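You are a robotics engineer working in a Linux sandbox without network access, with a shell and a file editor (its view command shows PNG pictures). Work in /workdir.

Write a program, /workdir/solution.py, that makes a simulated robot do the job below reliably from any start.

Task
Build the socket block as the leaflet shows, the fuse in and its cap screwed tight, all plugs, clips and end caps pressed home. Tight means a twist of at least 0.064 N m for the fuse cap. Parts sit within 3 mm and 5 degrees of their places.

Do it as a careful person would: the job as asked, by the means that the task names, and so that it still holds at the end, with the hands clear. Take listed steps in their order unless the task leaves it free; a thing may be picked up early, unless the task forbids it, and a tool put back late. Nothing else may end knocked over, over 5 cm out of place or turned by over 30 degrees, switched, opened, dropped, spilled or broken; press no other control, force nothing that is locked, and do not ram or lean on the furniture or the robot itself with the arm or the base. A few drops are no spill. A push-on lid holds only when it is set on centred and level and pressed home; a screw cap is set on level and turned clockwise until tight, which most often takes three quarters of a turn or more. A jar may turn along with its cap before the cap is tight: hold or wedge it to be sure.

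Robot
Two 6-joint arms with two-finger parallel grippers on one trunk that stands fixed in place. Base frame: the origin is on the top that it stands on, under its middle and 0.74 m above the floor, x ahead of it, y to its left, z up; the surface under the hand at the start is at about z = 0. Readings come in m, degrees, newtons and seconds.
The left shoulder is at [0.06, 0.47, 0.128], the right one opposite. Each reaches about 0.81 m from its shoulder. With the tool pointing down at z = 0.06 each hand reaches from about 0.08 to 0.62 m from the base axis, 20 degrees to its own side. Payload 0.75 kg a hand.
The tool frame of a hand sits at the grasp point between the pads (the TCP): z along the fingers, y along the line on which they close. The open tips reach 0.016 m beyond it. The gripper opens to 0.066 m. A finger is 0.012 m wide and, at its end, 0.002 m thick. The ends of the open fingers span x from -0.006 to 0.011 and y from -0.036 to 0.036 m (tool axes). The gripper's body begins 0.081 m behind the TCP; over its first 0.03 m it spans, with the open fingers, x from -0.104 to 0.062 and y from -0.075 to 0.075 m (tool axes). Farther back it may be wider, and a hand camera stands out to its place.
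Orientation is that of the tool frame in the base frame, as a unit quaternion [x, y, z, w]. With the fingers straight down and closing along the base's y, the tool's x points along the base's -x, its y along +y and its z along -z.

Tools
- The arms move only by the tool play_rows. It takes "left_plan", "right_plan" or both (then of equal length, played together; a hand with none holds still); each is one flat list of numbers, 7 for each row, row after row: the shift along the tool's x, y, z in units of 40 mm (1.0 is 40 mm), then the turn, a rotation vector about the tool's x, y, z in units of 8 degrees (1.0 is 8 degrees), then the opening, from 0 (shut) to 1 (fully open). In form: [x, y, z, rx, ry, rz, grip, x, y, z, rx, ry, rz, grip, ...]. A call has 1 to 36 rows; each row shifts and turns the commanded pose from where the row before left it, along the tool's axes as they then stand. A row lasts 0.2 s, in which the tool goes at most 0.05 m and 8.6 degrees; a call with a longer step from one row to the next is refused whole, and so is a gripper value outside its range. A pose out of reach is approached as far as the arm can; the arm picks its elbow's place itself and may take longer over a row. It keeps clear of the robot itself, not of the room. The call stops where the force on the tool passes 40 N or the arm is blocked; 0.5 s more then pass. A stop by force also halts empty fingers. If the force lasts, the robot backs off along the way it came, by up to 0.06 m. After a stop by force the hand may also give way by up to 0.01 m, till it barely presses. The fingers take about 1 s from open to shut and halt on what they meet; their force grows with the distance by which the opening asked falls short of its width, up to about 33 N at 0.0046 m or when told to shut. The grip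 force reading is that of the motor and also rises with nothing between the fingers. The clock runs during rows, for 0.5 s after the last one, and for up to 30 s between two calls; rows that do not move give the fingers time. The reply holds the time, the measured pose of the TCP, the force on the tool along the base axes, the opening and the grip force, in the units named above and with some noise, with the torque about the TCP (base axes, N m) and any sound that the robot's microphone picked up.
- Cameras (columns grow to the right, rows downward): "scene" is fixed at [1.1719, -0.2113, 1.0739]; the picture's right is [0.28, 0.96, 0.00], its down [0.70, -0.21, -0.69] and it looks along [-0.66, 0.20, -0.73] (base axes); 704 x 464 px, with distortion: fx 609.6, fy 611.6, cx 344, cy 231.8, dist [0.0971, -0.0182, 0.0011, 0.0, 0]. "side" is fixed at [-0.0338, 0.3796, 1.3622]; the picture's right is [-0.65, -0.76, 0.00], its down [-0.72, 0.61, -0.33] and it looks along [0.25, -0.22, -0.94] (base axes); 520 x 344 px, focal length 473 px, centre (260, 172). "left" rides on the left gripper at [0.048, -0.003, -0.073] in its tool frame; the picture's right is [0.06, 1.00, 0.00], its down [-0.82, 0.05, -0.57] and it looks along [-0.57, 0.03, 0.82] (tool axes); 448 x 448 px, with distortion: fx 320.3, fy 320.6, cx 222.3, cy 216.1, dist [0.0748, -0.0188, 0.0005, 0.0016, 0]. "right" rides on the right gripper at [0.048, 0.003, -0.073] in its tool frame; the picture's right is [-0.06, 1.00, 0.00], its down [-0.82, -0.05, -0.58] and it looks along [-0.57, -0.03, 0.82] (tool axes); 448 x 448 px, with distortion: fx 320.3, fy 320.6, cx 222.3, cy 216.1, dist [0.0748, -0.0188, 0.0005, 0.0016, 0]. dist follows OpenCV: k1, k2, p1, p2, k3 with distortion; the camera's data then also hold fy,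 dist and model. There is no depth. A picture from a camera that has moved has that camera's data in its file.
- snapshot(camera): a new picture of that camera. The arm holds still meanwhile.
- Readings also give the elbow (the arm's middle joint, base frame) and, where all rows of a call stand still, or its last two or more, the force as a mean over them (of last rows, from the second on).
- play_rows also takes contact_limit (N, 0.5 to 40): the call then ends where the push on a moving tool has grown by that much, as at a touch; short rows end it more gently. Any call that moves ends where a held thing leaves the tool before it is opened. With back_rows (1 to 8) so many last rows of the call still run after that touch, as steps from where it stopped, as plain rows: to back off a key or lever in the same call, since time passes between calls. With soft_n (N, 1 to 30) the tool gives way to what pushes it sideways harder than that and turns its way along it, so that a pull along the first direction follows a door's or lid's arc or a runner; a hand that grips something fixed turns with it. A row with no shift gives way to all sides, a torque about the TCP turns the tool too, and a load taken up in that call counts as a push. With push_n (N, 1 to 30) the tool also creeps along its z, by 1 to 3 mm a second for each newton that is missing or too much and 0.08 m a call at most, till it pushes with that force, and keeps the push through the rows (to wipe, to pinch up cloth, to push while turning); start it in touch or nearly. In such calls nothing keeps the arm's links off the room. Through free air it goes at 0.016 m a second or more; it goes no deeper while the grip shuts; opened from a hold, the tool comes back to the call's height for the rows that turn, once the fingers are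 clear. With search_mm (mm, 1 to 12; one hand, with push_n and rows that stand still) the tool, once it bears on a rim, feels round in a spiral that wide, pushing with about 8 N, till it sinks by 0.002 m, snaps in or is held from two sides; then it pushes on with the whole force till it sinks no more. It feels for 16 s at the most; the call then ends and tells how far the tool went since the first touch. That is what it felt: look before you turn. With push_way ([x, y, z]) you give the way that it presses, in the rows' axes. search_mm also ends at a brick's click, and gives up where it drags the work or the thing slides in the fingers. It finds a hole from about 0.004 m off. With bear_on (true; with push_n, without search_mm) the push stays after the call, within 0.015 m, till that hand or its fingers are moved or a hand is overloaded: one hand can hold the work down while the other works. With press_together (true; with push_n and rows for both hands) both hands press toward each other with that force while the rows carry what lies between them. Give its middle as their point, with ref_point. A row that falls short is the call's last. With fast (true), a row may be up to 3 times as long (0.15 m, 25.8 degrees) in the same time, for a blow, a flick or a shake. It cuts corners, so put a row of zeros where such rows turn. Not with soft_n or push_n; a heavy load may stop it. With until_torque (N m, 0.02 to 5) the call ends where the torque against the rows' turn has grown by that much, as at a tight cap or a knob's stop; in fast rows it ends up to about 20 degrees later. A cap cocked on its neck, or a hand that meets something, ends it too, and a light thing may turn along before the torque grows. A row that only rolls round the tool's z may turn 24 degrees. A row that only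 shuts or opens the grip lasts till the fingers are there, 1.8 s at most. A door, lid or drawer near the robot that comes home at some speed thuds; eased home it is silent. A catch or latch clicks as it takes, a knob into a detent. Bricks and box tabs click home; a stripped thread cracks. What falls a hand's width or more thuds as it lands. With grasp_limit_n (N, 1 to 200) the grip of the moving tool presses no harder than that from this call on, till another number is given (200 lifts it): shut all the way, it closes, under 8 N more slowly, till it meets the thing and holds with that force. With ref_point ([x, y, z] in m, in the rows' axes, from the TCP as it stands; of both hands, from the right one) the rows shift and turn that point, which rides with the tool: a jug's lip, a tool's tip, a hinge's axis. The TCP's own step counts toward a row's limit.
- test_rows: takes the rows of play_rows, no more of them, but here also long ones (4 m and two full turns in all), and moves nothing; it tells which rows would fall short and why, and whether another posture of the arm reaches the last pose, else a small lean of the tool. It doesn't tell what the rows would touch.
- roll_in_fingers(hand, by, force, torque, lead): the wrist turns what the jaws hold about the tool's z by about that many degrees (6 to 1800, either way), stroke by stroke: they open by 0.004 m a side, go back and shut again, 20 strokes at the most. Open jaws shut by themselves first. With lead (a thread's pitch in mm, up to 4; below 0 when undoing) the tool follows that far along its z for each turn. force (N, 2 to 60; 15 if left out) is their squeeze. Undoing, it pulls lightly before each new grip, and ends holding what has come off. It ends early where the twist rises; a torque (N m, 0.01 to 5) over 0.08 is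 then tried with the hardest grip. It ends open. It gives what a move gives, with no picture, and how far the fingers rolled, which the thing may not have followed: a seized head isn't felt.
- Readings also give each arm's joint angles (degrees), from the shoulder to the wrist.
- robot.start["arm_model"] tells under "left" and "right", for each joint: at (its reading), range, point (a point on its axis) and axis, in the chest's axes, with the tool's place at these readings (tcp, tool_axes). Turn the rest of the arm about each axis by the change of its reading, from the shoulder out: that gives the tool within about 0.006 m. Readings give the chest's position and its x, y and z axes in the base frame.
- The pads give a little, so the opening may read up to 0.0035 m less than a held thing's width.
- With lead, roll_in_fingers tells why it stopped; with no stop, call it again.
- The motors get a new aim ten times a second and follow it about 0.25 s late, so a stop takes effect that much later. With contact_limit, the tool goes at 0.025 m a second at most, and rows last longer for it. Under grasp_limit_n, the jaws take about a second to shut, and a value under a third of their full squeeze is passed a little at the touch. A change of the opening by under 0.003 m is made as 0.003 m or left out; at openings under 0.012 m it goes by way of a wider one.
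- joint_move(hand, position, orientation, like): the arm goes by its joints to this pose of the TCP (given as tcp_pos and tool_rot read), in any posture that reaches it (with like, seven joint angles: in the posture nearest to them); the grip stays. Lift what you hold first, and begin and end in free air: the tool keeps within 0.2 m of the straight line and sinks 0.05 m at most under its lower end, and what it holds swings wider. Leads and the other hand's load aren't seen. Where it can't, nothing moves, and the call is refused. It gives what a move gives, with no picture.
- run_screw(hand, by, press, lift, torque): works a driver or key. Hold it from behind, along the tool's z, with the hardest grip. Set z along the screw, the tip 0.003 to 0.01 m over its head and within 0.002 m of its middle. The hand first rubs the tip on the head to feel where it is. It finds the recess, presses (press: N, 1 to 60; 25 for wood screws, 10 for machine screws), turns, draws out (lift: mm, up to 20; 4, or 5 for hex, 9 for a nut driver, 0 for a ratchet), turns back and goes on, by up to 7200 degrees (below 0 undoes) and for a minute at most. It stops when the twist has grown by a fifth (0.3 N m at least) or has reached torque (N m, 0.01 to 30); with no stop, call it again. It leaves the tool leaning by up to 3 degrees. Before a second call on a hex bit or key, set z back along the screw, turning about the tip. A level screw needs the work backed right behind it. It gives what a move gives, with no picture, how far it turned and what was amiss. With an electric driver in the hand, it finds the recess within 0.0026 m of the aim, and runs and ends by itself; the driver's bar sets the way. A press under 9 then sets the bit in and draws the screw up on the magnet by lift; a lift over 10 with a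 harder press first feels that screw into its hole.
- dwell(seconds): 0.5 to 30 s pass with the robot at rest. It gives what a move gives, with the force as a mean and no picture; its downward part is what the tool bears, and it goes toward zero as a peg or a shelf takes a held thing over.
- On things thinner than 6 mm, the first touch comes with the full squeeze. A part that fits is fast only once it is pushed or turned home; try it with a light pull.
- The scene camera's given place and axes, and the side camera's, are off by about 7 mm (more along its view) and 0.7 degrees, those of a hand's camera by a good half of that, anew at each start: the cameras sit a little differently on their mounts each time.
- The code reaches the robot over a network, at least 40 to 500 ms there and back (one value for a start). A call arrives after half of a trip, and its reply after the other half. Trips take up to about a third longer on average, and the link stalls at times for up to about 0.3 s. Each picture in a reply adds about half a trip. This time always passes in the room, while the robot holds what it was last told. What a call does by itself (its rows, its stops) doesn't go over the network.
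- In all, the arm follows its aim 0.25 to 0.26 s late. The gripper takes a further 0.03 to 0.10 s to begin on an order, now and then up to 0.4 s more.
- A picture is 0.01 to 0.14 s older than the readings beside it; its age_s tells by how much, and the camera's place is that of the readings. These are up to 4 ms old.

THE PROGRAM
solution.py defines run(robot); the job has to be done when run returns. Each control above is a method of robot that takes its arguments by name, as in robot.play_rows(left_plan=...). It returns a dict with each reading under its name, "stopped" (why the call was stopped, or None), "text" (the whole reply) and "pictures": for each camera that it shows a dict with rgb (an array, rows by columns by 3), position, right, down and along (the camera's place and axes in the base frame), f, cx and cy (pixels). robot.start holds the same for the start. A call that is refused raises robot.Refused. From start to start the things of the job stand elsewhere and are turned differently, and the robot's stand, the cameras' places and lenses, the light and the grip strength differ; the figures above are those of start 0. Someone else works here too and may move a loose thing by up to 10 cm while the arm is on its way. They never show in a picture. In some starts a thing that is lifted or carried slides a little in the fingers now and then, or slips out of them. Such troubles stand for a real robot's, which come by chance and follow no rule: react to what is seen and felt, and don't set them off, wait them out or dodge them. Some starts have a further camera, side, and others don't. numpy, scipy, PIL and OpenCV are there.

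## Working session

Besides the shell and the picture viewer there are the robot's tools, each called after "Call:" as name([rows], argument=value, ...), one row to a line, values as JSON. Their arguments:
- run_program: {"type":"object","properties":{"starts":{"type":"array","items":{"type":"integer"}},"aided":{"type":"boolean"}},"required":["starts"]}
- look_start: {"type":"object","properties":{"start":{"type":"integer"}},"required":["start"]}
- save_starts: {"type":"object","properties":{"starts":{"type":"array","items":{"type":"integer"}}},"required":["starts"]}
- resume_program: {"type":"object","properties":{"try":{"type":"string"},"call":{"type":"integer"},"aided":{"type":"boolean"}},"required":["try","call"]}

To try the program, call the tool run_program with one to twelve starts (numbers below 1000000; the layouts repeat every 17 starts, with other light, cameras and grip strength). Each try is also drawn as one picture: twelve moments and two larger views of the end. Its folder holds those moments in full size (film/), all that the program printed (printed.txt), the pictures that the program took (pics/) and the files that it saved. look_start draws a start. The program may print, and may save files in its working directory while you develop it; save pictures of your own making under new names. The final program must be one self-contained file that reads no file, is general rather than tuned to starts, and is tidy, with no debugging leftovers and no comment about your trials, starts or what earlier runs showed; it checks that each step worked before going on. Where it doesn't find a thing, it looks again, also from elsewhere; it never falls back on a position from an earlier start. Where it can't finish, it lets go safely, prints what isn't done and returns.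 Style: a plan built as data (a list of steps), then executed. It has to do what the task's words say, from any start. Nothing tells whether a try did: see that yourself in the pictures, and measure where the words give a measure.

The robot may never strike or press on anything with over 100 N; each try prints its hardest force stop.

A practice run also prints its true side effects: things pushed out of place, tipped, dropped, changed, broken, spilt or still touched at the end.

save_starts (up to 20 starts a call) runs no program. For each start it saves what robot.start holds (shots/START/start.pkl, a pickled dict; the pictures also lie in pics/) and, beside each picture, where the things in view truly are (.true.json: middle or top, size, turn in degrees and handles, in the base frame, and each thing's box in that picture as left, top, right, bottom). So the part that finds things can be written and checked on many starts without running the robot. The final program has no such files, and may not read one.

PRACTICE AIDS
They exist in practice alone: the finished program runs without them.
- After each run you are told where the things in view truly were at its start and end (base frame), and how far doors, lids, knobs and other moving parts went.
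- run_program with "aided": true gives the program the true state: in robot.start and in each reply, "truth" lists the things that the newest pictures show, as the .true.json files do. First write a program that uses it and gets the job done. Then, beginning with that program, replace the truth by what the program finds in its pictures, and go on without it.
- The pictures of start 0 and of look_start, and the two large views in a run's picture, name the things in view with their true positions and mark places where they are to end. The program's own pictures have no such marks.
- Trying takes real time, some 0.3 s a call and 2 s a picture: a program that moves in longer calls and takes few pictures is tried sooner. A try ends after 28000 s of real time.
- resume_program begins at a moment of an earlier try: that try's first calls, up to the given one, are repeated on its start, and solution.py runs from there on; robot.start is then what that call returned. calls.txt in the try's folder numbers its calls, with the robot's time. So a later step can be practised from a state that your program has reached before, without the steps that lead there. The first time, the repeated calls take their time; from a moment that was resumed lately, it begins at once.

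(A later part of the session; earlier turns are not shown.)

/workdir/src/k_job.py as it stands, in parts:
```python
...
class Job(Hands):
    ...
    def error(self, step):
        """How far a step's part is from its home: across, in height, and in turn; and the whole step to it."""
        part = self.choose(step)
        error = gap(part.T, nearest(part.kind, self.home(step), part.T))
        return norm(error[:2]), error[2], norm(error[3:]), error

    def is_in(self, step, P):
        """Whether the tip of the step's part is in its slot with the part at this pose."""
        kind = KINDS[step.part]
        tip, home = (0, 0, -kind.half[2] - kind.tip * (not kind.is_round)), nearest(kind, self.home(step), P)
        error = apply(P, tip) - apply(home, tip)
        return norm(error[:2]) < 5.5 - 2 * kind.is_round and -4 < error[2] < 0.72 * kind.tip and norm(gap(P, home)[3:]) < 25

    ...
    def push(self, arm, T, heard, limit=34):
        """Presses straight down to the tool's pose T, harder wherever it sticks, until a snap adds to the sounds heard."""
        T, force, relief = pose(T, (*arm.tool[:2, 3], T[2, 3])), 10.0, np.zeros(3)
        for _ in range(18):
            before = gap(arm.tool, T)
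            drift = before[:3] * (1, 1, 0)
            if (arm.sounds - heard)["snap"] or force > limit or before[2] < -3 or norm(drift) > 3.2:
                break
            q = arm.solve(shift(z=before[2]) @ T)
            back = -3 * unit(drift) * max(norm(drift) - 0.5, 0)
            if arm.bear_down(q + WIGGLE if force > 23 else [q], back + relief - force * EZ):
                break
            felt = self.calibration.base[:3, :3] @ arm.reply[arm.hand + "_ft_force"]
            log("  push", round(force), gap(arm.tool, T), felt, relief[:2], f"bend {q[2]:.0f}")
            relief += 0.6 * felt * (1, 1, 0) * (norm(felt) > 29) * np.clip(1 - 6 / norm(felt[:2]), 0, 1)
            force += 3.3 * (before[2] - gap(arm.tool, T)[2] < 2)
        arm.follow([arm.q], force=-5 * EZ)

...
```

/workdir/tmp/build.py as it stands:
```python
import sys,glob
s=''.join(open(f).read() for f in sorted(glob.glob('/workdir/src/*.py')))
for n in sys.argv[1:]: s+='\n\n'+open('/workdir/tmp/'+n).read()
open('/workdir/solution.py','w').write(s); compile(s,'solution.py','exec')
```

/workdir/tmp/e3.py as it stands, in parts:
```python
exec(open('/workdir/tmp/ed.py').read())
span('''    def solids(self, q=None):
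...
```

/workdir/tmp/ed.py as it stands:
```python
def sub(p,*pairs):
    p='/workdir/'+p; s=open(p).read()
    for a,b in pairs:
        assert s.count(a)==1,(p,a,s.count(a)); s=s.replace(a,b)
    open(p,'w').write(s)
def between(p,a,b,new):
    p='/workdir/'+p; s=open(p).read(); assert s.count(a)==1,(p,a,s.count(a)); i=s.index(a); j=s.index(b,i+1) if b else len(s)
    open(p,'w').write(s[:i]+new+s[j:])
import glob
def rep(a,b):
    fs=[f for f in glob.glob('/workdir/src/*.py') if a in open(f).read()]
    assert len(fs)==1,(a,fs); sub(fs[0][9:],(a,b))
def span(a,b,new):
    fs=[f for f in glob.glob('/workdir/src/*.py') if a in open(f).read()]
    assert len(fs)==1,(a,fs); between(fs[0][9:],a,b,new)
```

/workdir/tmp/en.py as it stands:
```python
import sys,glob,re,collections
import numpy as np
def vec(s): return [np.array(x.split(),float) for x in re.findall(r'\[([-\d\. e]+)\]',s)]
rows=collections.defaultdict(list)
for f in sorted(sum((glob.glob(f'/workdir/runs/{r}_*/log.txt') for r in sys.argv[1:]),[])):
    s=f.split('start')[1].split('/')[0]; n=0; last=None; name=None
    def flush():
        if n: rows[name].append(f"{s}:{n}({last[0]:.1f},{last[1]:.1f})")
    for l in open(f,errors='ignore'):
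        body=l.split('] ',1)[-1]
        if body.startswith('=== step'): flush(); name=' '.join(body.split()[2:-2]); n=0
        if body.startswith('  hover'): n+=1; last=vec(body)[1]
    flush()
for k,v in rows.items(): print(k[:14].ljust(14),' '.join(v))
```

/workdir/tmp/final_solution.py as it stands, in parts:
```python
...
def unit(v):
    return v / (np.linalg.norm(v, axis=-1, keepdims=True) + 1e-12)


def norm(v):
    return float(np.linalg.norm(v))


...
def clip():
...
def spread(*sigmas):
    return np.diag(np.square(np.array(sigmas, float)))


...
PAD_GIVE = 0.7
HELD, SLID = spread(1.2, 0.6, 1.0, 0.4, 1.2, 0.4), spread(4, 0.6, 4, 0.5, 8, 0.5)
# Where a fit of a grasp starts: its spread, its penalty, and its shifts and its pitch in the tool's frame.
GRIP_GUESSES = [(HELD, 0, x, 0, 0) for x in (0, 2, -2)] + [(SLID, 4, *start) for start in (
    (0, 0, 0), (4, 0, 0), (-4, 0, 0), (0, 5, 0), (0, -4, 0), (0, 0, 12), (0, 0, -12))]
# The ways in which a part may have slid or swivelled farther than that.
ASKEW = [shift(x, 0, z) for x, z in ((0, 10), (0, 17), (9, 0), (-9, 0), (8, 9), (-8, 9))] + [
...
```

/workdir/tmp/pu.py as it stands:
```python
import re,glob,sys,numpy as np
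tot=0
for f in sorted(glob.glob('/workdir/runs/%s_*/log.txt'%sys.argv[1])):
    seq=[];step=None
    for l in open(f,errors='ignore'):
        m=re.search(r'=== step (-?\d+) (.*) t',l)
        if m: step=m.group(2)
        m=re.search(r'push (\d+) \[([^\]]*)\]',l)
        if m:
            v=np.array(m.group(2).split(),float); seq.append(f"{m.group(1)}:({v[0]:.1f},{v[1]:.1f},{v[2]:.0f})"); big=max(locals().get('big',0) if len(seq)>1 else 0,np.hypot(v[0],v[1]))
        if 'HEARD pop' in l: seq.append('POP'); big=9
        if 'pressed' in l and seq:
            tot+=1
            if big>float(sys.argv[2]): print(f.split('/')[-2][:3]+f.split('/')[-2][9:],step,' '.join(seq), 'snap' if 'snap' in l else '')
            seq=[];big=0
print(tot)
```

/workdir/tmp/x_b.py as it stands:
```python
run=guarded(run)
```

```bash
cd /workdir; cp -r src old/src11; cat > tmp/e1.py <<'EOF'
exec(open('/workdir/tmp/ed.py').read())
rep('''HELD, SLID = spread(1.2, 0.6, 1.0, 0.4, 1.2, 0.4), spread(4, 0.6, 4, 0.5, 8, 0.5)
''','''HELD, SLID, CANTED = spread(1.2, 0.6, 1.0, 0.4, 1.2, 0.4), spread(4, 0.6, 4, 0.5, 8, 0.5), spread(1.2, 0.8, 1.0, 4, 1.2, 0.4)
''')
rep('''(0, 0, 12), (0, 0, -12))]
''','''(0, 0, 12), (0, 0, -12))] + [(CANTED, 6, 0, 0, 0)]
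''')
rep('''back = -3 * unit(drift) * max(norm(drift) - 0.5, 0)''','''back = -unit(drift) * np.clip(3 * (norm(drift) - 0.5), 0, 0.2 * force)''')
rep('''norm(error[:2]) < 5.5 - 2 * kind.is_round''','''norm(error[:2]) < (3.5 if kind.is_round else 9)''')
EOF
python3 tmp/e1.py; diff -r src old/src11; sed -n 1,260p src/i_grasp.py
```

```text
diff -r src/j_hands.py old/src11/j_hands.py
7c7
< HELD, SLID, CANTED = spread(1.2, 0.6, 1.0, 0.4, 1.2, 0.4), spread(4, 0.6, 4, 0.5, 8, 0.5), spread(1.2, 0.8, 1.0, 4, 1.2, 0.4)
---
> HELD, SLID = spread(1.2, 0.6, 1.0, 0.4, 1.2, 0.4), spread(4, 0.6, 4, 0.5, 8, 0.5)
10c10
<     (0, 0, 0), (4, 0, 0), (-4, 0, 0), (0, 5, 0), (0, -4, 0), (0, 0, 12), (0, 0, -12))] + [(CANTED, 6, 0, 0, 0)]
---
>     (0, 0, 0), (4, 0, 0), (-4, 0, 0), (0, 5, 0), (0, -4, 0), (0, 0, 12), (0, 0, -12))]
diff -r src/k_job.py old/src11/k_job.py
100c100
<         return norm(error[:2]) < (3.5 if kind.is_round else 9) and -4 < error[2] < 0.72 * kind.tip and norm(gap(P, home)[3:]) < 25
---
>         return norm(error[:2]) < 5.5 - 2 * kind.is_round and -4 < error[2] < 0.72 * kind.tip and norm(gap(P, home)[3:]) < 25
219c219
<             back = -unit(drift) * np.clip(3 * (norm(drift) - 0.5), 0, 0.2 * force)
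---
>             back = -3 * unit(drift) * max(norm(drift) - 0.5, 0)


# ---------------------------------------------------------------- grasps and regrasps

TIP, PAD_MIDDLE = 16.0, 3.0
PAD = shift(PAD_MIDDLE, 0, 8)
NARROW, SHALLOW = 2.5, 6.5
# The tool's tilt that costs as much as half a hand-over, and the elbow's bend below which a pose costs more.
Needs = collections.namedtuple("Needs", "lean bend")
CASUAL = Needs(60, 0)


def room_of(tools, widths, sweep, solids, table=True):
    """The clearance of the gripper at each of the poses."""
    out = np.empty(len(tools))
    for width in np.unique(widths):
        points, pad = gripper_skin(float(width), min(sweep, (OPEN - width) / 2))
        chosen = widths == width
        out[chosen] = (clearance(apply(tools[chosen], points), solids, 12, table) - pad).min(-1)
    return out


@functools.lru_cache(maxsize=None)
def grasps_of(kind):
    """The ways to hold a kind of part: the tool's poses in its frame, the widths, and the costs."""
    rows = []
    for k in kind.jaws:
        i, j = (k + 1) % 3, (k + 2) % 3
        middle, width = kind.span(k)
        for angle, flip in itertools.product(range(0, 360, 15), (1, -1)):
            along = np.cos(np.radians(angle)) * np.eye(3)[i] + np.sin(np.radians(angle)) * np.eye(3)[j]
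            R = axes(along, flip * np.eye(3)[k])
            length, breadth = (1 / np.abs(R[:, n] / kind.half).max() for n in (2, 0))
            square = angle % 90 == 0
            deepest = max(2 * length - 3.5, length + 2)
            depths = {length + 3, length + 6} if k == 2 else {min(d, deepest) for d in (10, 17, 25)[:3 - kind.stands]}
            depths |= {SHALLOW} if square and k < 2 and length > 12 else set()
            asides = (0, breadth - 5.5, 5.5 - breadth) if square and breadth > 8.5 and k < 2 else (0,)
            for depth, aside in itertools.product(depths, asides):
                place = middle + (depth - length - TIP) * along + (aside - PAD_MIDDLE) * R[:, 0]
                cost = 0.1 * max(0, 17 - depth) + 0.04 * abs(aside) + 0.2 * (not square) + 0.15 * max(0, width / 2 - 25)
                cost += (k == 2) + 3 * (depth == SHALLOW and length > 12)
                rows += [(turn(EZ, spin) @ pose(R, place), width, cost) for spin in (range(0, 180, 30) if kind.is_round else (0,))]
    T, width, cost = (np.array(column) for column in zip(*rows))
    keep = room_of(T, width + 1.2, 0.0, kind.shape.solids, False) > 0.3
    return T[keep], width[keep], cost[keep]


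@functools.lru_cache(maxsize=None)
def slanting_grasps_of(kind):
    """The same for fingers that meet the part at a slant, so that it turns between them as they shut."""
    T, _, cost = grasps_of(kind)
    slants = np.array([-26, -13, 13, 26])
    T = np.concatenate([T @ PAD @ turn(EX, slant) @ inv(PAD) for slant in slants])
    width, cost = np.ceil([gape(kind, grasp) for grasp in T]), (cost + np.abs(slants[:, None]) / 13).ravel()
    keep = width < OPEN - 2 * NARROW
    return T[keep], width[keep], cost[keep]


def gape(kind, grasp):
    """The opening in which the part just fits between the fingers."""
    x, y, z = apply(inv(grasp), kind.skin).T
    return max(width_of(kind, grasp), 2 * np.abs(y[(np.abs(x - PAD_MIDDLE) < 6 + 0.3 * (TIP - z)) & (z < TIP)]).max(initial=0))


def pinched(kind, grasp):
    """The nearest grasp in which the part lies flat and in the middle between the fingers."""
    P = inv(grasp)
    if kind.is_round:
        P = P @ turn(EZ, heading(P[1, :3]))
    k = np.abs(P[1, :3]).argmax()
    normal = P[:3, k] * np.sign(P[1, k])
    R, middle = rotv(unit(np.cross(normal, EY)) * angle_between(normal, EY)) @ P[:3, :3], kind.span(k)[0]
    return inv(pose(R, apply(P, middle) * (1, 0, 1) - R @ middle))


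def width_of(kind, grasp):
    return kind.span(np.abs(grasp[:3, 1]).argmax())[1]


def posture_cost(q):
    """Grows towards the stretched and the folded arm, the straight wrist and the ends of the rolls; infinite out of reach."""
    cost = (np.maximum(35 - q[..., 2], 0) / 20) ** 2 + (np.maximum(q[..., 2] - 128, 0) / 8) ** 2 + (np.maximum(40 - q[..., 4], 0) / 20) ** 2
    return np.nan_to_num(cost + (q[..., 3] / 110) ** 2 + (q[..., 5] / 200) ** 4, nan=np.inf)


def strain(q, needs):
    """The cost of working with a stretched arm."""
    return (np.nan_to_num(np.maximum(needs.bend - q[..., 2], 0)) / 7) ** 2


@functools.lru_cache(maxsize=None)
def meeting_places():
    turns = Rotation.random(2500, random_state=0).as_matrix()
    return np.array([pose(R, (260 + 40 * (k % 3), 50 * (k // 3 % 3 - 1), 190 + 50 * (k // 9 % 2))) for k, R in enumerate(turns)])


def meeting(cell, holder, grasp, approach):
    """A pose in the air for a held part at which the other arm can take these poses in the part's frame."""
    places, other = cell.calibration.base @ meeting_places(), holder.partner
    own, others = holder.solve(places @ grasp), [other.solve(places @ T) for T in approach]
    cost = posture_cost(own) + posture_cost(holder.solve(places @ grasp @ shift(z=-50))) + sum(posture_cost(q) for q in others)
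    solids = cell.obstacles()
    for k in np.argsort(cost)[:25]:
        if np.isfinite(cost[k]) and all(np.abs(q[k] - others[0][k]).max() < 60 for q in others):
            tools = places[k] @ np.array([grasp, *approach])
            links = holder.links(own[k])
            if (room_of(tools, np.full(len(tools), OPEN), 0.0, solids) > 4.9).all() and \
                    (room_of(tools[1:], np.full(len(approach), OPEN), 0.0, links) > 4.9).all():
                return places[k]
    return None


def resting_places(cell, part):
    """Poses on the table between the arms in which the part lies still."""
    kind, base, solids = part.kind, cell.calibration.base, cell.obstacles(but=[part])
    ups = [EZ] if kind.stands else [EZ, -EZ] if kind.is_round else [EX, -EX, EY, -EY, -EZ]
    found = []
    for up, (x, level), aside in itertools.product(ups, ((-74, BOARD_TOP), (-155, 0)), (0, -45, 45)):
        height = np.abs(up) @ kind.half
        if height < 1.9 * np.sort(kind.half * (1 - np.abs(up)))[1]:
            poses = np.array([pose(rot(EZ, yaw) @ axes(up, (1, 1, 1) if kind.is_round else np.roll(up, 1)).T,
                                   (x, base[1, 3] + aside, level + height)) for yaw in range(0, 1 if kind.is_round else 360, 30)])
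            room = clearance(apply(poses, kind.skin), solids[1:], table=False).min(-1)
            if not (aside and any(norm(T[:3, 3] - (x, base[1, 3], level + height)) < 1 for T in found)):
                found += list(poses[room > 4])
    return found


class Holds:
    """What it costs to hold a part at its stations, which are its goals, the places to rest it, and the place where it lies.

    A hold is an arm and a grasp. The costs are hopeful until a station has been checked for collisions.
    later is a pose to which the part is slid from its goal.
    """

    def __init__(self, cell, part, grasps, goals, needs, later=None, rests=()):
        self.cell, self.part, self.later = cell, part, later
        self.T, self.width, self.cost = grasps
        self.holder = cell.holder(part)
        if self.holder:
            self.T, self.cost = np.r_[self.T, [part.grasp]], np.r_[self.cost, 0]
            self.width = np.r_[self.width, width_of(part.kind, part.grasp)]
        for failed in part.failures:
            self.cost = self.cost + 3 * (np.linalg.norm(self.T[:, :3, 1:3] - failed[:3, 1:3], axis=(1, 2)) < 0.2)
        self.solids = cell.obstacles(but=[part])
        self.stations = np.array([*goals, *rests] + ([] if self.holder else [part.T]))
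        self.goals, self.rests = slice(len(goals)), slice(len(goals), len(goals) + len(rests))
        self.costs = np.array([self.hope(T, needs if k < len(goals) else CASUAL) for k, T in enumerate(self.stations)])
        self.checked = np.zeros(len(self.stations), bool)

    def hope(self, T, needs):
        """The cost of each hold at a station if nothing is in the way."""
        tools = T @ self.T
        tilt = np.degrees(np.arccos(np.clip(-tools[:, 2, 2], -1, 1)))
        hull = np.concatenate([solid.points for solid in make_gripper(20.0)])
        open_ = np.flatnonzero((tilt < 62) & (apply(tools, hull)[..., 2].min(1) > 0.5))
        costs = np.full((2, len(tools)), np.inf, np.float32)
        tools = tools[open_]
        off_centre = np.linalg.norm((tools @ PAD)[:, :2, 3] - T[:2, 3], axis=1)
        for arm in self.cell.arms:
            q = arm.solve(np.array([tools, shift(z=self.part.kind.tip + 25) @ tools, tools @ shift(z=-35)]))
            jump = np.where(np.abs(q - q[0]).max((0, 2)) < 45, 0, np.inf)
            unfit = strain(q[0], needs) + 2 * (tilt[open_] / needs.lean) ** 2 + 2 * off_centre / needs.lean
            costs[arm.index, open_] = posture_cost(q).max(0) + jump + self.cost[open_] + unfit
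        return costs

    def check(self, k):
        open_ = np.flatnonzero(np.isfinite(self.costs[k]).any(0))
        room = room_of(self.stations[k] @ self.T[open_], self.width[open_], NARROW, self.solids)
        if self.later is not None and k < self.goals.stop:
            room = np.minimum(room, room_of(self.later @ self.T[open_], self.width[open_], NARROW, self.solids) - 3.5)
        self.costs[k][:, open_] += np.select([room > 0.3, room > -1.5], [0.8 * np.maximum(3 - room, 0), 10 - 4 * room], np.inf)
        self.checked[k] = True

    def direct(self):
        """The cost, the arm and the grasp of the best single hold from where the part rests to the first goal."""
        for k in (0, len(self.stations) - 1):
            self.check(k)
        costs = self.costs[0] + self.costs[-1]
        a, g = np.unravel_index(costs.argmin(), costs.shape)
        return costs[a, g], self.cell.arms[a], self.T[g]


class Planner(Holds):
    """Finds the cheapest chain of holds that takes a part from where it is to one of the goals, over rests and hand-overs."""
    RELAY, HANDOVER = 3.0, 4.0

    def __init__(self, cell, part, goals, needs, later=None):
        super().__init__(cell, part, grasps_of(part.kind), goals, needs, later, resting_places(cell, part))
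        abreast, facing = (np.float32(self.T[:, :3, k] @ self.T[:, :3, k].T) for k in (1, 2))
        cost = self.cost.astype(np.float32)
        passing = self.HANDOVER + 0.8 * facing ** 2 + 0.6 * abreast ** 2 + cost[:, None] + cost
        self.passes = np.array([np.where(facing < 0.3, passing, np.inf)] * 2)
        self.compared = np.zeros(len(self.T), bool)

    def compare(self, g):
        """Checks which grasps leave room for the fingers of this one."""
        open_ = np.flatnonzero(np.isfinite(self.passes[:, g]).any(0) & ~self.compared)
        if len(open_):
            hand = make_gripper(self.width[g], min(NARROW + 1, (OPEN - self.width[g]) / 2))
            room = room_of(inv(self.T[g]) @ self.T[open_], self.width[open_], NARROW + 1, hand, False)
            extra = np.select([room > 2, room > 0], [0.7 * np.maximum(5.5 - room, 0), 10 - 2 * room], np.inf)
            self.passes[:, g, open_] += extra
            self.passes[:, open_, g] += extra
        self.compared[g] = True

    def chain(self):
        """The cheapest chain at the costs known so far: its cost, and its moves as (what, arm, grasp, station or grasp)."""
        levels, rests = [self.costs[self.goals].min(0)], self.costs[self.rests]
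        for _ in range(3):
            onward = (rests + levels[-1]).min((1, 2), initial=np.inf)
            by_table = (rests + onward[:, None, None]).min(0, initial=np.inf) + self.RELAY
            levels.append(np.minimum.reduce([levels[-1], by_table, (self.passes + levels[-1][::-1, None, :]).min(2)]))
        if self.holder:
            a, g = self.holder.index, len(self.T) - 1
            total, moves = levels[-1][a, g], []
        else:
            a, g = np.unravel_index((self.costs[-1] + levels[-1]).argmin(), levels[-1].shape)
            total, moves = self.costs[-1, a, g] + levels[-1][a, g], [("pick", a, g, len(self.stations) - 1)]
        for n in (2, 1, 0):
            if np.isfinite(total) and levels[n + 1][a, g] < levels[n][a, g]:
                passing = self.passes[a, g] + levels[n][1 - a]
                if passing.min() <= levels[n + 1][a, g]:
                    moves.append(("pass", a, g, passing.argmin()))
                    a, g = 1 - a, passing.argmin()
                else:
                    r = self.rests.start + (rests[:, a, g] + (rests + levels[n]).min((1, 2))).argmin()
                    moves.append(("put", a, g, r))
                    a, g = np.unravel_index((self.costs[r] + levels[n]).argmin(), levels[n].shape)
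                    moves.append(("pick", a, g, r))
        return total, moves + [("fit", a, g, self.costs[self.goals, a, g].argmin())]

    def plan(self):
        """The cost and the moves, each as (what, arm, the grasp taken or kept, the part's pose); no moves if none works."""
        if not self.holder:
            self.check(len(self.stations) - 1)
        for _ in range(600):
            total, moves = self.chain()
            if not np.isfinite(total):
                break
            stations = {k for what, _, _, k in moves if what != "pass" and not self.checked[k]}
            pairs = [(g, k) for what, _, g, k in moves if what == "pass" and not (self.compared[g] or self.compared[k])]
            for k in stations:
                self.check(k)
            for g, k in pairs:
                self.compare(g if moves[0][2] == g else k)
            if stations or pairs:
                continue
            out = []
            for what, a, g, k in moves:
                arm = self.cell.arms[a]
                place = meeting(self.cell, arm, self.T[g], [self.T[k], self.T[k] @ shift(z=-60)]) if what == "pass" else self.stations[k]
                if place is None:
                    self.passes[a, g, k] = np.inf
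                    break
                out.append((what, arm, self.T[k if what == "pass" else g], place))
            else:
                return total, out
        return np.inf, []
```

```bash
cd /workdir; python3 tmp/build.py dev.py x_b.py; python3 tmp/final.py
```

```text
unused globals set()
unused methods set()
unread attributes set()
undefined set()
2889 lines; longest 140 ; over 140: 0
```

Call:
run_program(starts=[85,86,87,88,89,90,91,92])

```text
start 85: the program ran to its end; ended at 2539 s after 1427 calls; force stops 0; side effects: none; picture: runs/035_start85/film.png
truly, at the start (base frame, m): switch module middle [0.494, -0.008, 0.033], turned 65.0 degrees; white outlet module middle [0.466, 0.309, 0.03], turned -180.0 degrees; grey outlet module middle [0.428, -0.096, 0.03], turned 93.0 degrees; red outlet module middle [0.47, 0.075, 0.03], turned -90.0 degrees; charger module middle [0.463, -0.199, 0.03], turned -109.0 degrees; data module middle [0.47, 0.155, 0.03], turned -90.0 degrees; fuse middle [0.375, -0.34, 0.028], turned -90.0 degrees; end cap middle [0.142, 0.332, 0.009], turned 130.0 degrees; end cap middle [0.411, 0.308, 0.019], turned 10.0 degrees; fuse cap middle [0.518, -0.344, 0.02], turned 7.0 degrees; cord clip middle [0.181, -0.336, 0.009], turned 78.0 degrees; cord clip middle [0.371, -0.309, 0.019], turned 72.0 degrees; outlet tester middle [0.297, 0.376, 0.037], turned 179.0 degrees; plug timer middle [0.488, 0.391, 0.03], turned 14.0 degrees; phone charger middle [0.402, 0.43, 0.025], turned -86.0 degrees; memory stick middle [0.24, -0.265, 0.042], turned 0.0 degrees
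truly, at the end (base frame, m): switch module middle [0.314, 0.161, 0.041], turned -90.0 degrees; white outlet module middle [0.314, 0.111, 0.038], turned -90.0 degrees; grey outlet module middle [0.314, 0.061, 0.038], turned -90.0 degrees; red outlet module middle [0.313, 0.009, 0.038], turned -90.0 degrees; charger module middle [0.313, -0.042, 0.038], turned -90.0 degrees; data module middle [0.313, -0.092, 0.038], turned -90.0 degrees; end cap middle [0.314, -0.126, 0.031], turned 90.0 degrees; end cap middle [0.314, 0.195, 0.031], turned 90.0 degrees; fuse cap middle [0.314, 0.151, 0.068], turned -123.0 degrees; cord clip middle [0.361, -0.04, 0.025], turned 90.0 degrees; cord clip middle [0.361, 0.11, 0.025], turned 90.0 degrees; outlet tester middle [0.314, 0.111, 0.07], turned 0.0 degrees; plug timer middle [0.314, 0.061, 0.067], turned 0.0 degrees; phone charger middle [0.313, 0.009, 0.067], turned 0.0 degrees; memory stick middle [0.313, -0.03, 0.074], turned 0.0 degrees; card reader middle [0.313, -0.054, 0.071], turned 0.0 degrees
The socket block is built.

start 86: the program ran to its end; ended at 2708 s after 1527 calls; force stops 0; side effects: none; picture: runs/035_start86/film.png
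truly, at the start (base frame, m): switch module middle [0.471, -0.047, 0.033], turned 99.0 degrees; white outlet module middle [0.485, 0.313, 0.03], turned -178.0 degrees; grey outlet module middle [0.484, -0.167, 0.03], turned -25.0 degrees; red outlet module middle [0.47, 0.075, 0.03], turned -90.0 degrees; charger module middle [0.408, -0.218, 0.03], turned 12.0 degrees; data module middle [0.443, 0.157, 0.03], turned -116.0 degrees; fuse middle [0.375, -0.34, 0.028], turned -90.0 degrees; end cap middle [0.174, 0.323, 0.013], turned 154.0 degrees; end cap middle [0.364, 0.248, 0.019], turned -111.0 degrees; fuse cap middle [0.479, -0.327, 0.02], turned -59.0 degrees; cord clip middle [0.177, -0.383, 0.009], turned 128.0 degrees; cord clip middle [0.372, -0.311, 0.019], turned -59.0 degrees; outlet tester middle [0.283, 0.349, 0.026], turned -78.0 degrees; plug timer middle [0.386, 0.36, 0.03], turned -13.0 degrees; phone charger middle [0.479, 0.443, 0.025], turned -69.0 degrees; memory stick middle [0.24, -0.265, 0.042], turned 0.0 degrees
truly, at the end (base frame, m): switch module middle [0.314, 0.161, 0.041], turned -91.0 degrees; white outlet module middle [0.314, 0.111, 0.038], turned -90.0 degrees; grey outlet module middle [0.314, 0.061, 0.038], turned -90.0 degrees; red outlet module middle [0.314, 0.012, 0.038], turned -90.0 degrees; charger module middle [0.313, -0.04, 0.038], turned -90.0 degrees; data module middle [0.313, -0.09, 0.038], turned -90.0 degrees; end cap middle [0.314, -0.124, 0.031], turned 90.0 degrees; end cap middle [0.314, 0.196, 0.031], turned 90.0 degrees; fuse cap middle [0.314, 0.151, 0.068], turned 82.0 degrees; cord clip middle [0.361, -0.039, 0.025], turned -90.0 degrees; cord clip middle [0.361, 0.111, 0.025], turned -90.0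 degrees; outlet tester middle [0.314, 0.111, 0.069], turned 0.0 degrees; plug timer middle [0.314, 0.062, 0.067], turned 0.0 degrees; phone charger middle [0.313, 0.012, 0.067], turned 0.0 degrees; memory stick middle [0.313, -0.028, 0.074], turned 180.0 degrees; card reader middle [0.313, -0.052, 0.071], turned 180.0 degrees
The socket block is built.

start 87: the program ran to its end; ended at 2680 s after 1436 calls; force stops 0; side effects: none; picture: runs/035_start87/film.png
truly, at the start (base frame, m): switch module middle [0.422, 0.114, 0.033], turned 99.0 degrees; white outlet module middle [0.541, 0.372, 0.027], turned 135.0 degrees; grey outlet module middle [0.442, -0.091, 0.03], turned 96.0 degrees; red outlet module middle [0.476, -0.19, 0.03], turned 115.0 degrees; charger module middle [0.392, -0.186, 0.03], turned -176.0 degrees; data module middle [0.489, 0.185, 0.03], turned -179.0 degrees; fuse middle [0.375, -0.34, 0.028], turned -90.0 degrees; end cap middle [0.188, 0.328, 0.012], turned -175.0 degrees; end cap middle [0.508, 0.291, 0.019], turned 19.0 degrees; fuse cap middle [0.495, -0.268, 0.02], turned 96.0 degrees; cord clip middle [0.187, -0.391, 0.009], turned 92.0 degrees; cord clip middle [0.321, -0.376, 0.019], turned -159.0 degrees; outlet tester middle [0.301, 0.328, 0.026], turned 18.0 degrees; plug timer middle [0.418, 0.258, 0.03], turned -106.0 degrees; phone charger middle [0.371, 0.475, 0.02], turned 85.0 degrees; memory stick middle [0.24, -0.265, 0.042], turned 0.0 degrees
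truly, at the end (base frame, m): switch module middle [0.314, 0.161, 0.041], turned -90.0 degrees; white outlet module middle [0.314, 0.111, 0.038], turned -90.0 degrees; grey outlet module middle [0.314, 0.061, 0.038], turned -90.0 degrees; red outlet module middle [0.314, 0.012, 0.038], turned -90.0 degrees; charger module middle [0.314, -0.041, 0.038], turned -90.0 degrees; data module middle [0.313, -0.091, 0.038], turned -90.0 degrees; end cap middle [0.314, -0.125, 0.031], turned -90.0 degrees; end cap middle [0.315, 0.195, 0.031], turned -90.0 degrees; fuse cap middle [0.314, 0.151, 0.068], turned -147.0 degrees; cord clip middle [0.361, -0.04, 0.025], turned 91.0 degrees; cord clip middle [0.361, 0.11, 0.025], turned 90.0 degrees; outlet tester middle [0.314, 0.112, 0.069], turned 0.0 degrees; plug timer middle [0.314, 0.062, 0.067], turned 0.0 degrees; phone charger middle [0.314, 0.012, 0.067], turned 0.0 degrees; memory stick middle [0.313, -0.03, 0.074], turned 0.0 degrees; card reader middle [0.313, -0.053, 0.071], turned 180.0 degrees
The socket block is built.

start 88: the program ran to its end; ended at 3250 s after 1668 calls; force stops 0; side effects: none; picture: runs/035_start88/film.png
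truly, at the start (base frame, m): switch module middle [0.481, 0.005, 0.033], turned -112.0 degrees; white outlet module middle [0.495, 0.414, 0.03], turned 59.0 degrees; grey outlet module middle [0.482, -0.085, 0.03], turned -118.0 degrees; red outlet module middle [0.47, 0.075, 0.03], turned -90.0 degrees; charger module middle [0.429, -0.178, 0.03], turned 83.0 degrees; data module middle [0.501, 0.161, 0.03], turned -91.0 degrees; fuse middle [0.375, -0.34, 0.028], turned -90.0 degrees; end cap middle [0.215, 0.316, 0.021], turned 180.0 degrees; end cap middle [0.348, 0.26, 0.019], turned 62.0 degrees; fuse cap middle [0.481, -0.282, 0.02], turned -4.0 degrees; cord clip middle [0.261, -0.401, 0.011], turned -91.0 degrees; cord clip middle [0.392, -0.297, 0.019], turned 131.0 degrees; outlet tester middle [0.255, 0.39, 0.044], turned 0.0 degrees; plug timer middle [0.335, 0.338, 0.033], turned 87.0 degrees; phone charger middle [0.33, 0.468, 0.019], turned -179.0 degrees; memory stick middle [0.24, -0.265, 0.042], turned 0.0 degrees
truly, at the end (base frame, m): switch module middle [0.314, 0.16, 0.041], turned -90.0 degrees; white outlet module middle [0.314, 0.11, 0.038], turned -90.0 degrees; grey outlet module middle [0.314, 0.06, 0.038], turned -90.0 degrees; red outlet module middle [0.314, 0.01, 0.038], turned -90.0 degrees; charger module middle [0.314, -0.041, 0.038], turned -90.0 degrees; data module middle [0.314, -0.092, 0.038], turned -90.0 degrees; end cap middle [0.314, -0.126, 0.031], turned 90.0 degrees; end cap middle [0.314, 0.194, 0.031], turned 90.0 degrees; fuse cap middle [0.314, 0.15, 0.068], turned 105.0 degrees; cord clip middle [0.361, -0.041, 0.025], turned -90.0 degrees; cord clip middle [0.361, 0.109, 0.025], turned 90.0 degrees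; outlet tester middle [0.314, 0.11, 0.069], turned 0.0 degrees; plug timer middle [0.314, 0.06, 0.068], turned 0.0 degrees; phone charger middle [0.314, 0.01, 0.067], turned 0.0 degrees; memory stick middle [0.313, -0.029, 0.074], turned 180.0 degrees; card reader middle [0.313, -0.053, 0.071], turned 0.0 degrees
The socket block is built.

start 89: the program ran to its end; ended at 2921 s after 1440 calls; force stops 0; side effects: none; picture: runs/035_start89/film.png
truly, at the start (base frame, m): switch module middle [0.433, -0.062, 0.033], turned 71.0 degrees; white outlet module middle [0.486, 0.331, 0.03], turned 99.0 degrees; grey outlet module middle [0.433, -0.15, 0.03], turned -6.0 degrees; red outlet module middle [0.47, 0.025, 0.03], turned -90.0 degrees; charger module middle [0.453, -0.241, 0.03], turned 175.0 degrees; data module middle [0.47, 0.105, 0.03], turned -90.0 degrees; fuse middle [0.375, -0.39, 0.028], turned -90.0 degrees; end cap middle [0.175, 0.35, 0.014], turned 180.0 degrees; end cap middle [0.402, 0.232, 0.019], turned 2.0 degrees; fuse cap middle [0.546, -0.344, 0.011], turned -89.0 degrees; cord clip middle [0.264, -0.412, 0.022], turned -90.0 degrees; cord clip middle [0.36, -0.46, 0.011], turned -73.0 degrees; outlet tester middle [0.305, 0.269, 0.026], turned 11.0 degrees; plug timer middle [0.476, 0.208, 0.03], turned 58.0 degrees; phone charger middle [0.357, 0.386, 0.025], turned 68.0 degrees; memory stick middle [0.24, -0.315, 0.042], turned 0.0 degrees
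truly, at the end (base frame, m): switch module middle [0.314, 0.11, 0.041], turned -90.0 degrees; white outlet module middle [0.314, 0.06, 0.038], turned -90.0 degrees; grey outlet module middle [0.314, 0.009, 0.038], turned -90.0 degrees; red outlet module middle [0.314, -0.041, 0.038], turned -90.0 degrees; charger module middle [0.314, -0.091, 0.038], turned -90.0 degrees; data module middle [0.313, -0.141, 0.038], turned -90.0 degrees; end cap middle [0.314, -0.175, 0.031], turned 90.0 degrees; end cap middle [0.314, 0.145, 0.031], turned -91.0 degrees; fuse cap middle [0.314, 0.1, 0.068], turned -124.0 degrees; cord clip middle [0.361, 0.06, 0.025], turned -90.0 degrees; cord clip middle [0.361, -0.09, 0.025], turned 90.0 degrees; outlet tester middle [0.314, 0.06, 0.069], turned 0.0 degrees; plug timer middle [0.314, 0.009, 0.068], turned 0.0 degrees; phone charger middle [0.314, -0.041, 0.067], turned 0.0 degrees; memory stick middle [0.313, -0.079, 0.074], turned 0.0 degrees; card reader middle [0.313, -0.103, 0.071], turned 1.0 degrees
The socket block is built.

start 90: the program ran to its end; ended at 2988 s after 1607 calls; force stops 0; side effects: none; picture: runs/035_start90/film.png
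truly, at the start (base frame, m): switch module middle [0.47, -0.005, 0.033], turned -90.0 degrees; white outlet module middle [0.417, 0.258, 0.03], turned -61.0 degrees; grey outlet module middle [0.47, -0.085, 0.03], turned -90.0 degrees; red outlet module middle [0.488, 0.069, 0.03], turned 6.0 degrees; charger module middle [0.396, -0.183, 0.03], turned -123.0 degrees; data module middle [0.47, 0.155, 0.03], turned -90.0 degrees; fuse middle [0.375, -0.34, 0.028], turned -90.0 degrees; end cap middle [0.179, 0.359, 0.015], turned -180.0 degrees; end cap middle [0.334, 0.255, 0.019], turned 77.0 degrees; fuse cap middle [0.487, -0.293, 0.02], turned 137.0 degrees; cord clip middle [0.152, -0.333, 0.009], turned 123.0 degrees; cord clip middle [0.421, -0.384, 0.019], turned -84.0 degrees; outlet tester middle [0.25, 0.327, 0.029], turned -178.0 degrees; plug timer middle [0.343, 0.344, 0.03], turned -81.0 degrees; phone charger middle [0.489, 0.448, 0.025], turned -8.0 degrees; memory stick middle [0.24, -0.265, 0.042], turned 0.0 degrees
truly, at the end (base frame, m): switch module middle [0.314, 0.162, 0.041], turned -91.0 degrees; white outlet module middle [0.314, 0.112, 0.038], turned -91.0 degrees; grey outlet module middle [0.314, 0.062, 0.038], turned -91.0 degrees; red outlet module middle [0.314, 0.012, 0.038], turned -91.0 degrees; charger module middle [0.314, -0.04, 0.038], turned -91.0 degrees; data module middle [0.313, -0.09, 0.038], turned -90.0 degrees; end cap middle [0.314, -0.124, 0.031], turned -90.0 degrees; end cap middle [0.315, 0.196, 0.031], turned -90.0 degrees; fuse cap middle [0.314, 0.152, 0.068], turned -81.0 degrees; cord clip middle [0.361, -0.039, 0.025], turned 90.0 degrees; cord clip middle [0.361, 0.11, 0.025], turned 90.0 degrees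; outlet tester middle [0.314, 0.112, 0.069], turned -1.0 degrees; plug timer middle [0.314, 0.062, 0.067], turned -1.0 degrees; phone charger middle [0.314, 0.012, 0.067], turned -1.0 degrees; memory stick middle [0.313, -0.028, 0.074], turned -1.0 degrees; card reader middle [0.313, -0.052, 0.071], turned -1.0 degrees
The socket block is built.

start 91: the program ran to its end; ended at 2700 s after 1480 calls; force stops 0; side effects: none; picture: runs/035_start91/film.png
truly, at the start (base frame, m): switch module middle [0.47, 0.045, 0.033], turned -90.0 degrees; white outlet module middle [0.506, 0.401, 0.03], turned 8.0 degrees; grey outlet module middle [0.497, -0.039, 0.03], turned -173.0 degrees; red outlet module middle [0.47, 0.125, 0.03], turned -90.0 degrees; charger module middle [0.483, -0.149, 0.03], turned -45.0 degrees; data module middle [0.439, 0.213, 0.03], turned -173.0 degrees; fuse middle [0.375, -0.29, 0.028], turned -90.0 degrees; end cap middle [0.178, 0.35, 0.009], turned 19.0 degrees; end cap middle [0.476, 0.327, 0.019], turned -167.0 degrees; fuse cap middle [0.489, -0.217, 0.02], turned -50.0 degrees; cord clip middle [0.215, -0.281, 0.019], turned 77.0 degrees; cord clip middle [0.305, -0.362, 0.011], turned -91.0 degrees; outlet tester middle [0.297, 0.466, 0.026], turned -177.0 degrees; plug timer middle [0.433, 0.523, 0.026], turned -119.0 degrees; phone charger middle [0.383, 0.439, 0.025], turned 176.0 degrees; memory stick middle [0.24, -0.215, 0.042], turned 0.0 degrees
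truly, at the end (base frame, m): switch module middle [0.314, 0.21, 0.041], turned -90.0 degrees; white outlet module middle [0.314, 0.16, 0.038], turned -90.0 degrees; grey outlet module middle [0.314, 0.11, 0.038], turned -90.0 degrees; red outlet module middle [0.314, 0.06, 0.038], turned -90.0 degrees; charger module middle [0.314, 0.009, 0.038], turned -90.0 degrees; data module middle [0.314, -0.042, 0.038], turned -90.0 degrees; end cap middle [0.314, -0.076, 0.031], turned -90.0 degrees; end cap middle [0.314, 0.245, 0.031], turned 90.0 degrees; fuse cap middle [0.314, 0.2, 0.068], turned 79.0 degrees; cord clip middle [0.361, 0.159, 0.025], turned 90.0 degrees; cord clip middle [0.361, 0.009, 0.025], turned 90.0 degrees; outlet tester middle [0.314, 0.16, 0.069], turned 0.0 degrees; plug timer middle [0.314, 0.11, 0.067], turned 0.0 degrees; phone charger middle [0.314, 0.06, 0.067], turned 0.0 degrees; memory stick middle [0.314, 0.021, 0.074], turned 1.0 degrees; card reader middle [0.313, -0.003, 0.071], turned 180.0 degrees
The socket block is built.

start 92: the program ran to its end; ended at 2390 s after 1309 calls; force stops 0; side effects: none; picture: runs/035_start92/film.png
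truly, at the start (base frame, m): switch module middle [0.449, -0.059, 0.033], turned -33.0 degrees; white outlet module middle [0.47, 0.185, 0.03], turned -90.0 degrees; grey outlet module middle [0.438, -0.17, 0.03], turned 39.0 degrees; red outlet module middle [0.492, 0.021, 0.03], turned -7.0 degrees; charger module middle [0.371, -0.259, 0.03], turned -21.0 degrees; data module middle [0.489, 0.105, 0.03], turned 54.0 degrees; fuse middle [0.375, -0.39, 0.028], turned -90.0 degrees; end cap middle [0.259, 0.25, 0.033], turned -90.0 degrees; end cap middle [0.307, 0.228, 0.019], turned 176.0 degrees; fuse cap middle [0.549, -0.374, 0.01], turned 87.0 degrees; cord clip middle [0.23, -0.355, 0.019], turned 101.0 degrees; cord clip middle [0.364, -0.428, 0.019], turned -76.0 degrees; outlet tester middle [0.148, 0.266, 0.016], turned -20.0 degrees; plug timer middle [0.475, 0.262, 0.03], turned 57.0 degrees; phone charger middle [0.441, 0.418, 0.019], turned 174.0 degrees; memory stick middle [0.24, -0.315, 0.042], turned 0.0 degrees
truly, at the end (base frame, m): switch module middle [0.314, 0.112, 0.041], turned -90.0 degrees; white outlet module middle [0.313, 0.062, 0.038], turned -90.0 degrees; grey outlet module middle [0.313, 0.012, 0.038], turned -90.0 degrees; red outlet module middle [0.313, -0.039, 0.038], turned -90.0 degrees; charger module middle [0.314, -0.089, 0.038], turned -90.0 degrees; data module middle [0.313, -0.139, 0.038], turned -90.0 degrees; end cap middle [0.314, 0.146, 0.031], turned -90.0 degrees; end cap middle [0.314, -0.174, 0.031], turned -90.0 degrees; fuse cap middle [0.314, 0.102, 0.068], turned -101.0 degrees; cord clip middle [0.361, -0.089, 0.025], turned 90.0 degrees; cord clip middle [0.361, 0.061, 0.025], turned 90.0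 degrees; outlet tester middle [0.313, 0.063, 0.07], turned 0.0 degrees; plug timer middle [0.313, 0.012, 0.068], turned 0.0 degrees; phone charger middle [0.313, -0.039, 0.067], turned 0.0 degrees; memory stick middle [0.313, -0.077, 0.074], turned 0.0 degrees; card reader middle [0.313, -0.1, 0.071], turned -180.0 degrees
The socket block is built.
```

```bash
cd /workdir; grep -a "TROUBLE\|FAILED\|STOPPED\|BLOCKED\|ADRIFT\|MEND\|pressed again\|tamp\|wide look\|thud" runs/035_*/log.txt | sed 's/runs.035_start//; s/.log.txt//; s/  */ /g' | cut -c1-130; grep -a "saved s18" runs/035_*/log.txt; python3 tmp/en.py 035; python3 tmp/pu.py 035 1.9; ls runs/035_start85/film
```

```text
85:[369] BLOCKED left [ 1.15 -1.13 1.97 -0.17 -0.13 0.06] [-14.4, 14.7, -2.2]
85:[371] TROUBLE Trouble('the left hand did not get the red outlet') 
85:[607] TROUBLE Trouble('the right arm does not reach') 
86:[963] STOPPED right right hand out of reach, approached as far as the arm can
86:[964] TROUBLE Trouble('the right hand did not get the clip') 
87:[384] TROUBLE Trouble('the red outlet is no longer where it was') 
88:[145] BLOCKED right [ 2.13 0.77 4.75 0.38 -0.35 0.03] [-12.2, -13.2, -2.9]
88:[147] TROUBLE Trouble('the right hand did not get the switch module') 
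88:[272] STOPPED left stopped in row 7 (left hand): the held thing left the tool; the commanded pose is now the measured one
88:[272] TROUBLE Slip('the white outlet slipped out of the left hand') 
88:[280] wide look white outlet True
88:[303] BLOCKED left [-1.16 0.97 -2.25 -0.03 0.19 0.14] [0.8, -2.0, -1.3]
88:[326] STOPPED right stopped in row 1 (right hand): the held thing left the tool; the commanded pose is now the measured one
88:[326] TROUBLE Slip('the white outlet slipped out of the right hand') 
88:[334] wide look white outlet True
88:[1006] STOPPED left stopped in row 3 (left hand): the held thing left the tool; the commanded pose is now the measured one
88:[1006] TROUBLE Slip('the fuse cap slipped out of the left hand') 
89:[349] TROUBLE Trouble('the red outlet is no longer where it was') 
89:[483] STOPPED right stopped in row 8 (right hand): the held thing left the tool; the commanded pose is now the measured one
89:[483] TROUBLE Slip('the data module slipped out of the right hand') 
89:[493] wide look data module True
89:[1078] HEARD thud
89:[1078] STOPPED left stopped in row 13 (left hand): the held thing left the tool; the commanded pose is now the measured one
89:[1078] TROUBLE Slip('the plug timer slipped out of the left hand') 
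89:[1087] wide look plug timer True
90:[748] TROUBLE Slip('the fuse has met the rim of its holder, and may have swivelled in the fingers') 
90:[1035] BLOCKED right [ 1.01 -0.45 -2.56 -0.29 0.06 0.5 ] [-3.8, -11.7, 0.5]
91:[119] TROUBLE Trouble('the switch module is no longer where it was') 
91:[684] TROUBLE Slip('the fuse has met the rim of its holder, and may have swivelled in the fingers') 
92:[415] ADRIFT left [ 0.21 2.1 -4.52 -0.04 2.41 0.12]
92:[428] STOPPED left stopped in row 7 (left hand): the held thing left the tool; the commanded pose is now the measured one
92:[428] TROUBLE Slip('the data module slipped out of the left hand') 
92:[436] wide look data module True
runs/035_start85/log.txt:[1426] saved s18 {'snap': 12, 'pop': 1}
runs/035_start86/log.txt:[1526] saved s18 {'snap': 11}
runs/035_start87/log.txt:[1435] saved s18 {'snap': 11}
runs/035_start88/log.txt:[1667] saved s18 {'snap': 11}
runs/035_start89/log.txt:[1439] saved s18 {'snap': 11}
runs/035_start90/log.txt:[1606] saved s18 {'snap': 11}
runs/035_start91/log.txt:[1479] saved s18 {'snap': 11}
runs/035_start92/log.txt:[1308] saved s18 {'snap': 11}
0 end cap      85:1(-0.4,-0.4) 86:1(-0.2,-0.4) 87:1(0.5,0.1) 88:1(-0.3,0.0) 89:1(-0.1,-0.3) 90:1(0.3,0.5) 91:1(-0.1,0.4) 92:1(0.3,0.0)
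7 end cap      85:1(0.3,0.1) 86:1(0.4,0.2) 87:1(-0.2,0.1) 88:1(-0.2,0.1) 89:1(-0.1,-0.1) 90:1(0.1,0.2) 91:1(0.1,-0.2) 92:1(-0.2,0.3)
8 fuse         85:1(-0.3,-0.2) 86:1(-0.2,-0.1) 87:1(-0.1,0.2) 88:1(-0.5,0.2) 89:2(0.3,0.1) 90:3(0.1,-0.3) 91:3(-0.6,0.1) 92:1(0.2,0.1)
10 clip        85:1(-0.1,0.0) 86:1(-0.5,0.2) 87:1(-0.1,-0.0) 88:1(-0.3,0.1) 89:1(0.0,-0.3) 90:1(0.3,-0.1) 91:1(-0.5,-0.1) 92:1(-0.3,-0.2)
11 clip        85:1(-0.1,-0.2) 86:1(-0.2,-0.1) 87:1(0.2,0.1) 88:1(0.7,0.8) 89:1(0.9,-0.6) 90:1(0.1,0.1) 91:1(-0.2,0.4) 92:1(0.1,0.0)
12 outlet test 85:1(-0.3,-0.4) 86:1(-0.1,-0.3) 87:1(0.0,-0.4) 88:1(-1.6,0.8) 89:1(0.2,0.3) 90:1(-0.8,0.2) 91:1(0.3,-0.4) 92:1(-0.2,0.4)
13 plug timer  85:1(0.1,0.3) 86:1(-0.1,0.0) 87:1(0.3,0.3) 88:1(-0.1,0.2) 89:1(-0.5,-0.2) 90:1(0.3,-0.3) 91:1(0.2,0.2) 92:1(-0.2,-0.2)
14 phone charg 85:1(1.0,-0.7) 86:1(0.3,0.1) 87:1(-0.1,0.3) 88:1(-0.7,-0.6) 89:1(0.4,-0.4) 90:1(-0.1,0.4) 91:1(-0.1,0.3) 92:1(-0.3,0.1)
15 purple stic 85:1(0.1,0.3) 86:2(0.3,0.4) 87:1(-1.1,0.1) 88:1(0.2,0.1) 89:1(0.1,-0.5) 90:1(0.0,-0.4) 91:1(-0.3,0.3) 92:1(0.4,0.1)
16 pink stick  85:1(-0.1,0.2) 86:1(-0.3,0.3) 87:1(-0.2,-0.3) 88:1(0.2,-0.1) 89:1(-0.5,0.1) 90:3(0.8,-0.0) 91:1(0.0,-0.2) 92:1(0.2,0.1)
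17 teal stick  85:1(-0.3,0.6) 86:1(-0.3,-0.2) 87:1(-0.3,0.2) 88:1(0.1,-0.0) 89:1(0.4,0.4) 90:1(0.2,0.4) 91:1(-0.1,0.3) 92:1(-0.2,0.5)
18 white stick 85:1(-0.0,-0.1) 86:1(0.5,0.3) 87:1(0.1,-0.1) 88:1(-0.1,0.2) 89:1(0.5,-0.1) 90:1(-0.3,-0.1) 91:2(-0.4,-0.3) 92:1(0.3,-0.1)
03585 pink stick 10:(0.0,-0.1,5) 13:(0.0,-0.2,5) 17:(-0.2,-0.5,4) POP 20:(-0.4,-2.5,-0) snap
03587 purple stick 10:(-0.0,0.0,6) 13:(0.1,-0.1,5) 17:(0.0,-0.2,5) 20:(-0.0,-0.5,4) 23:(-0.1,-2.2,-1) snap
03591 purple stick 10:(-0.2,-0.0,6) 13:(-0.5,-0.2,5) 17:(-0.3,-1.3,4) 20:(-0.0,-2.0,1) snap
88
00_0s.png
01_54s.png
02_135s.png
03_251s.png
04_395s.png
05_610s.png
06_892s.png
07_1099s.png
08_1355s.png
09_1758s.png
10_2162s.png
11_2539s.png
```

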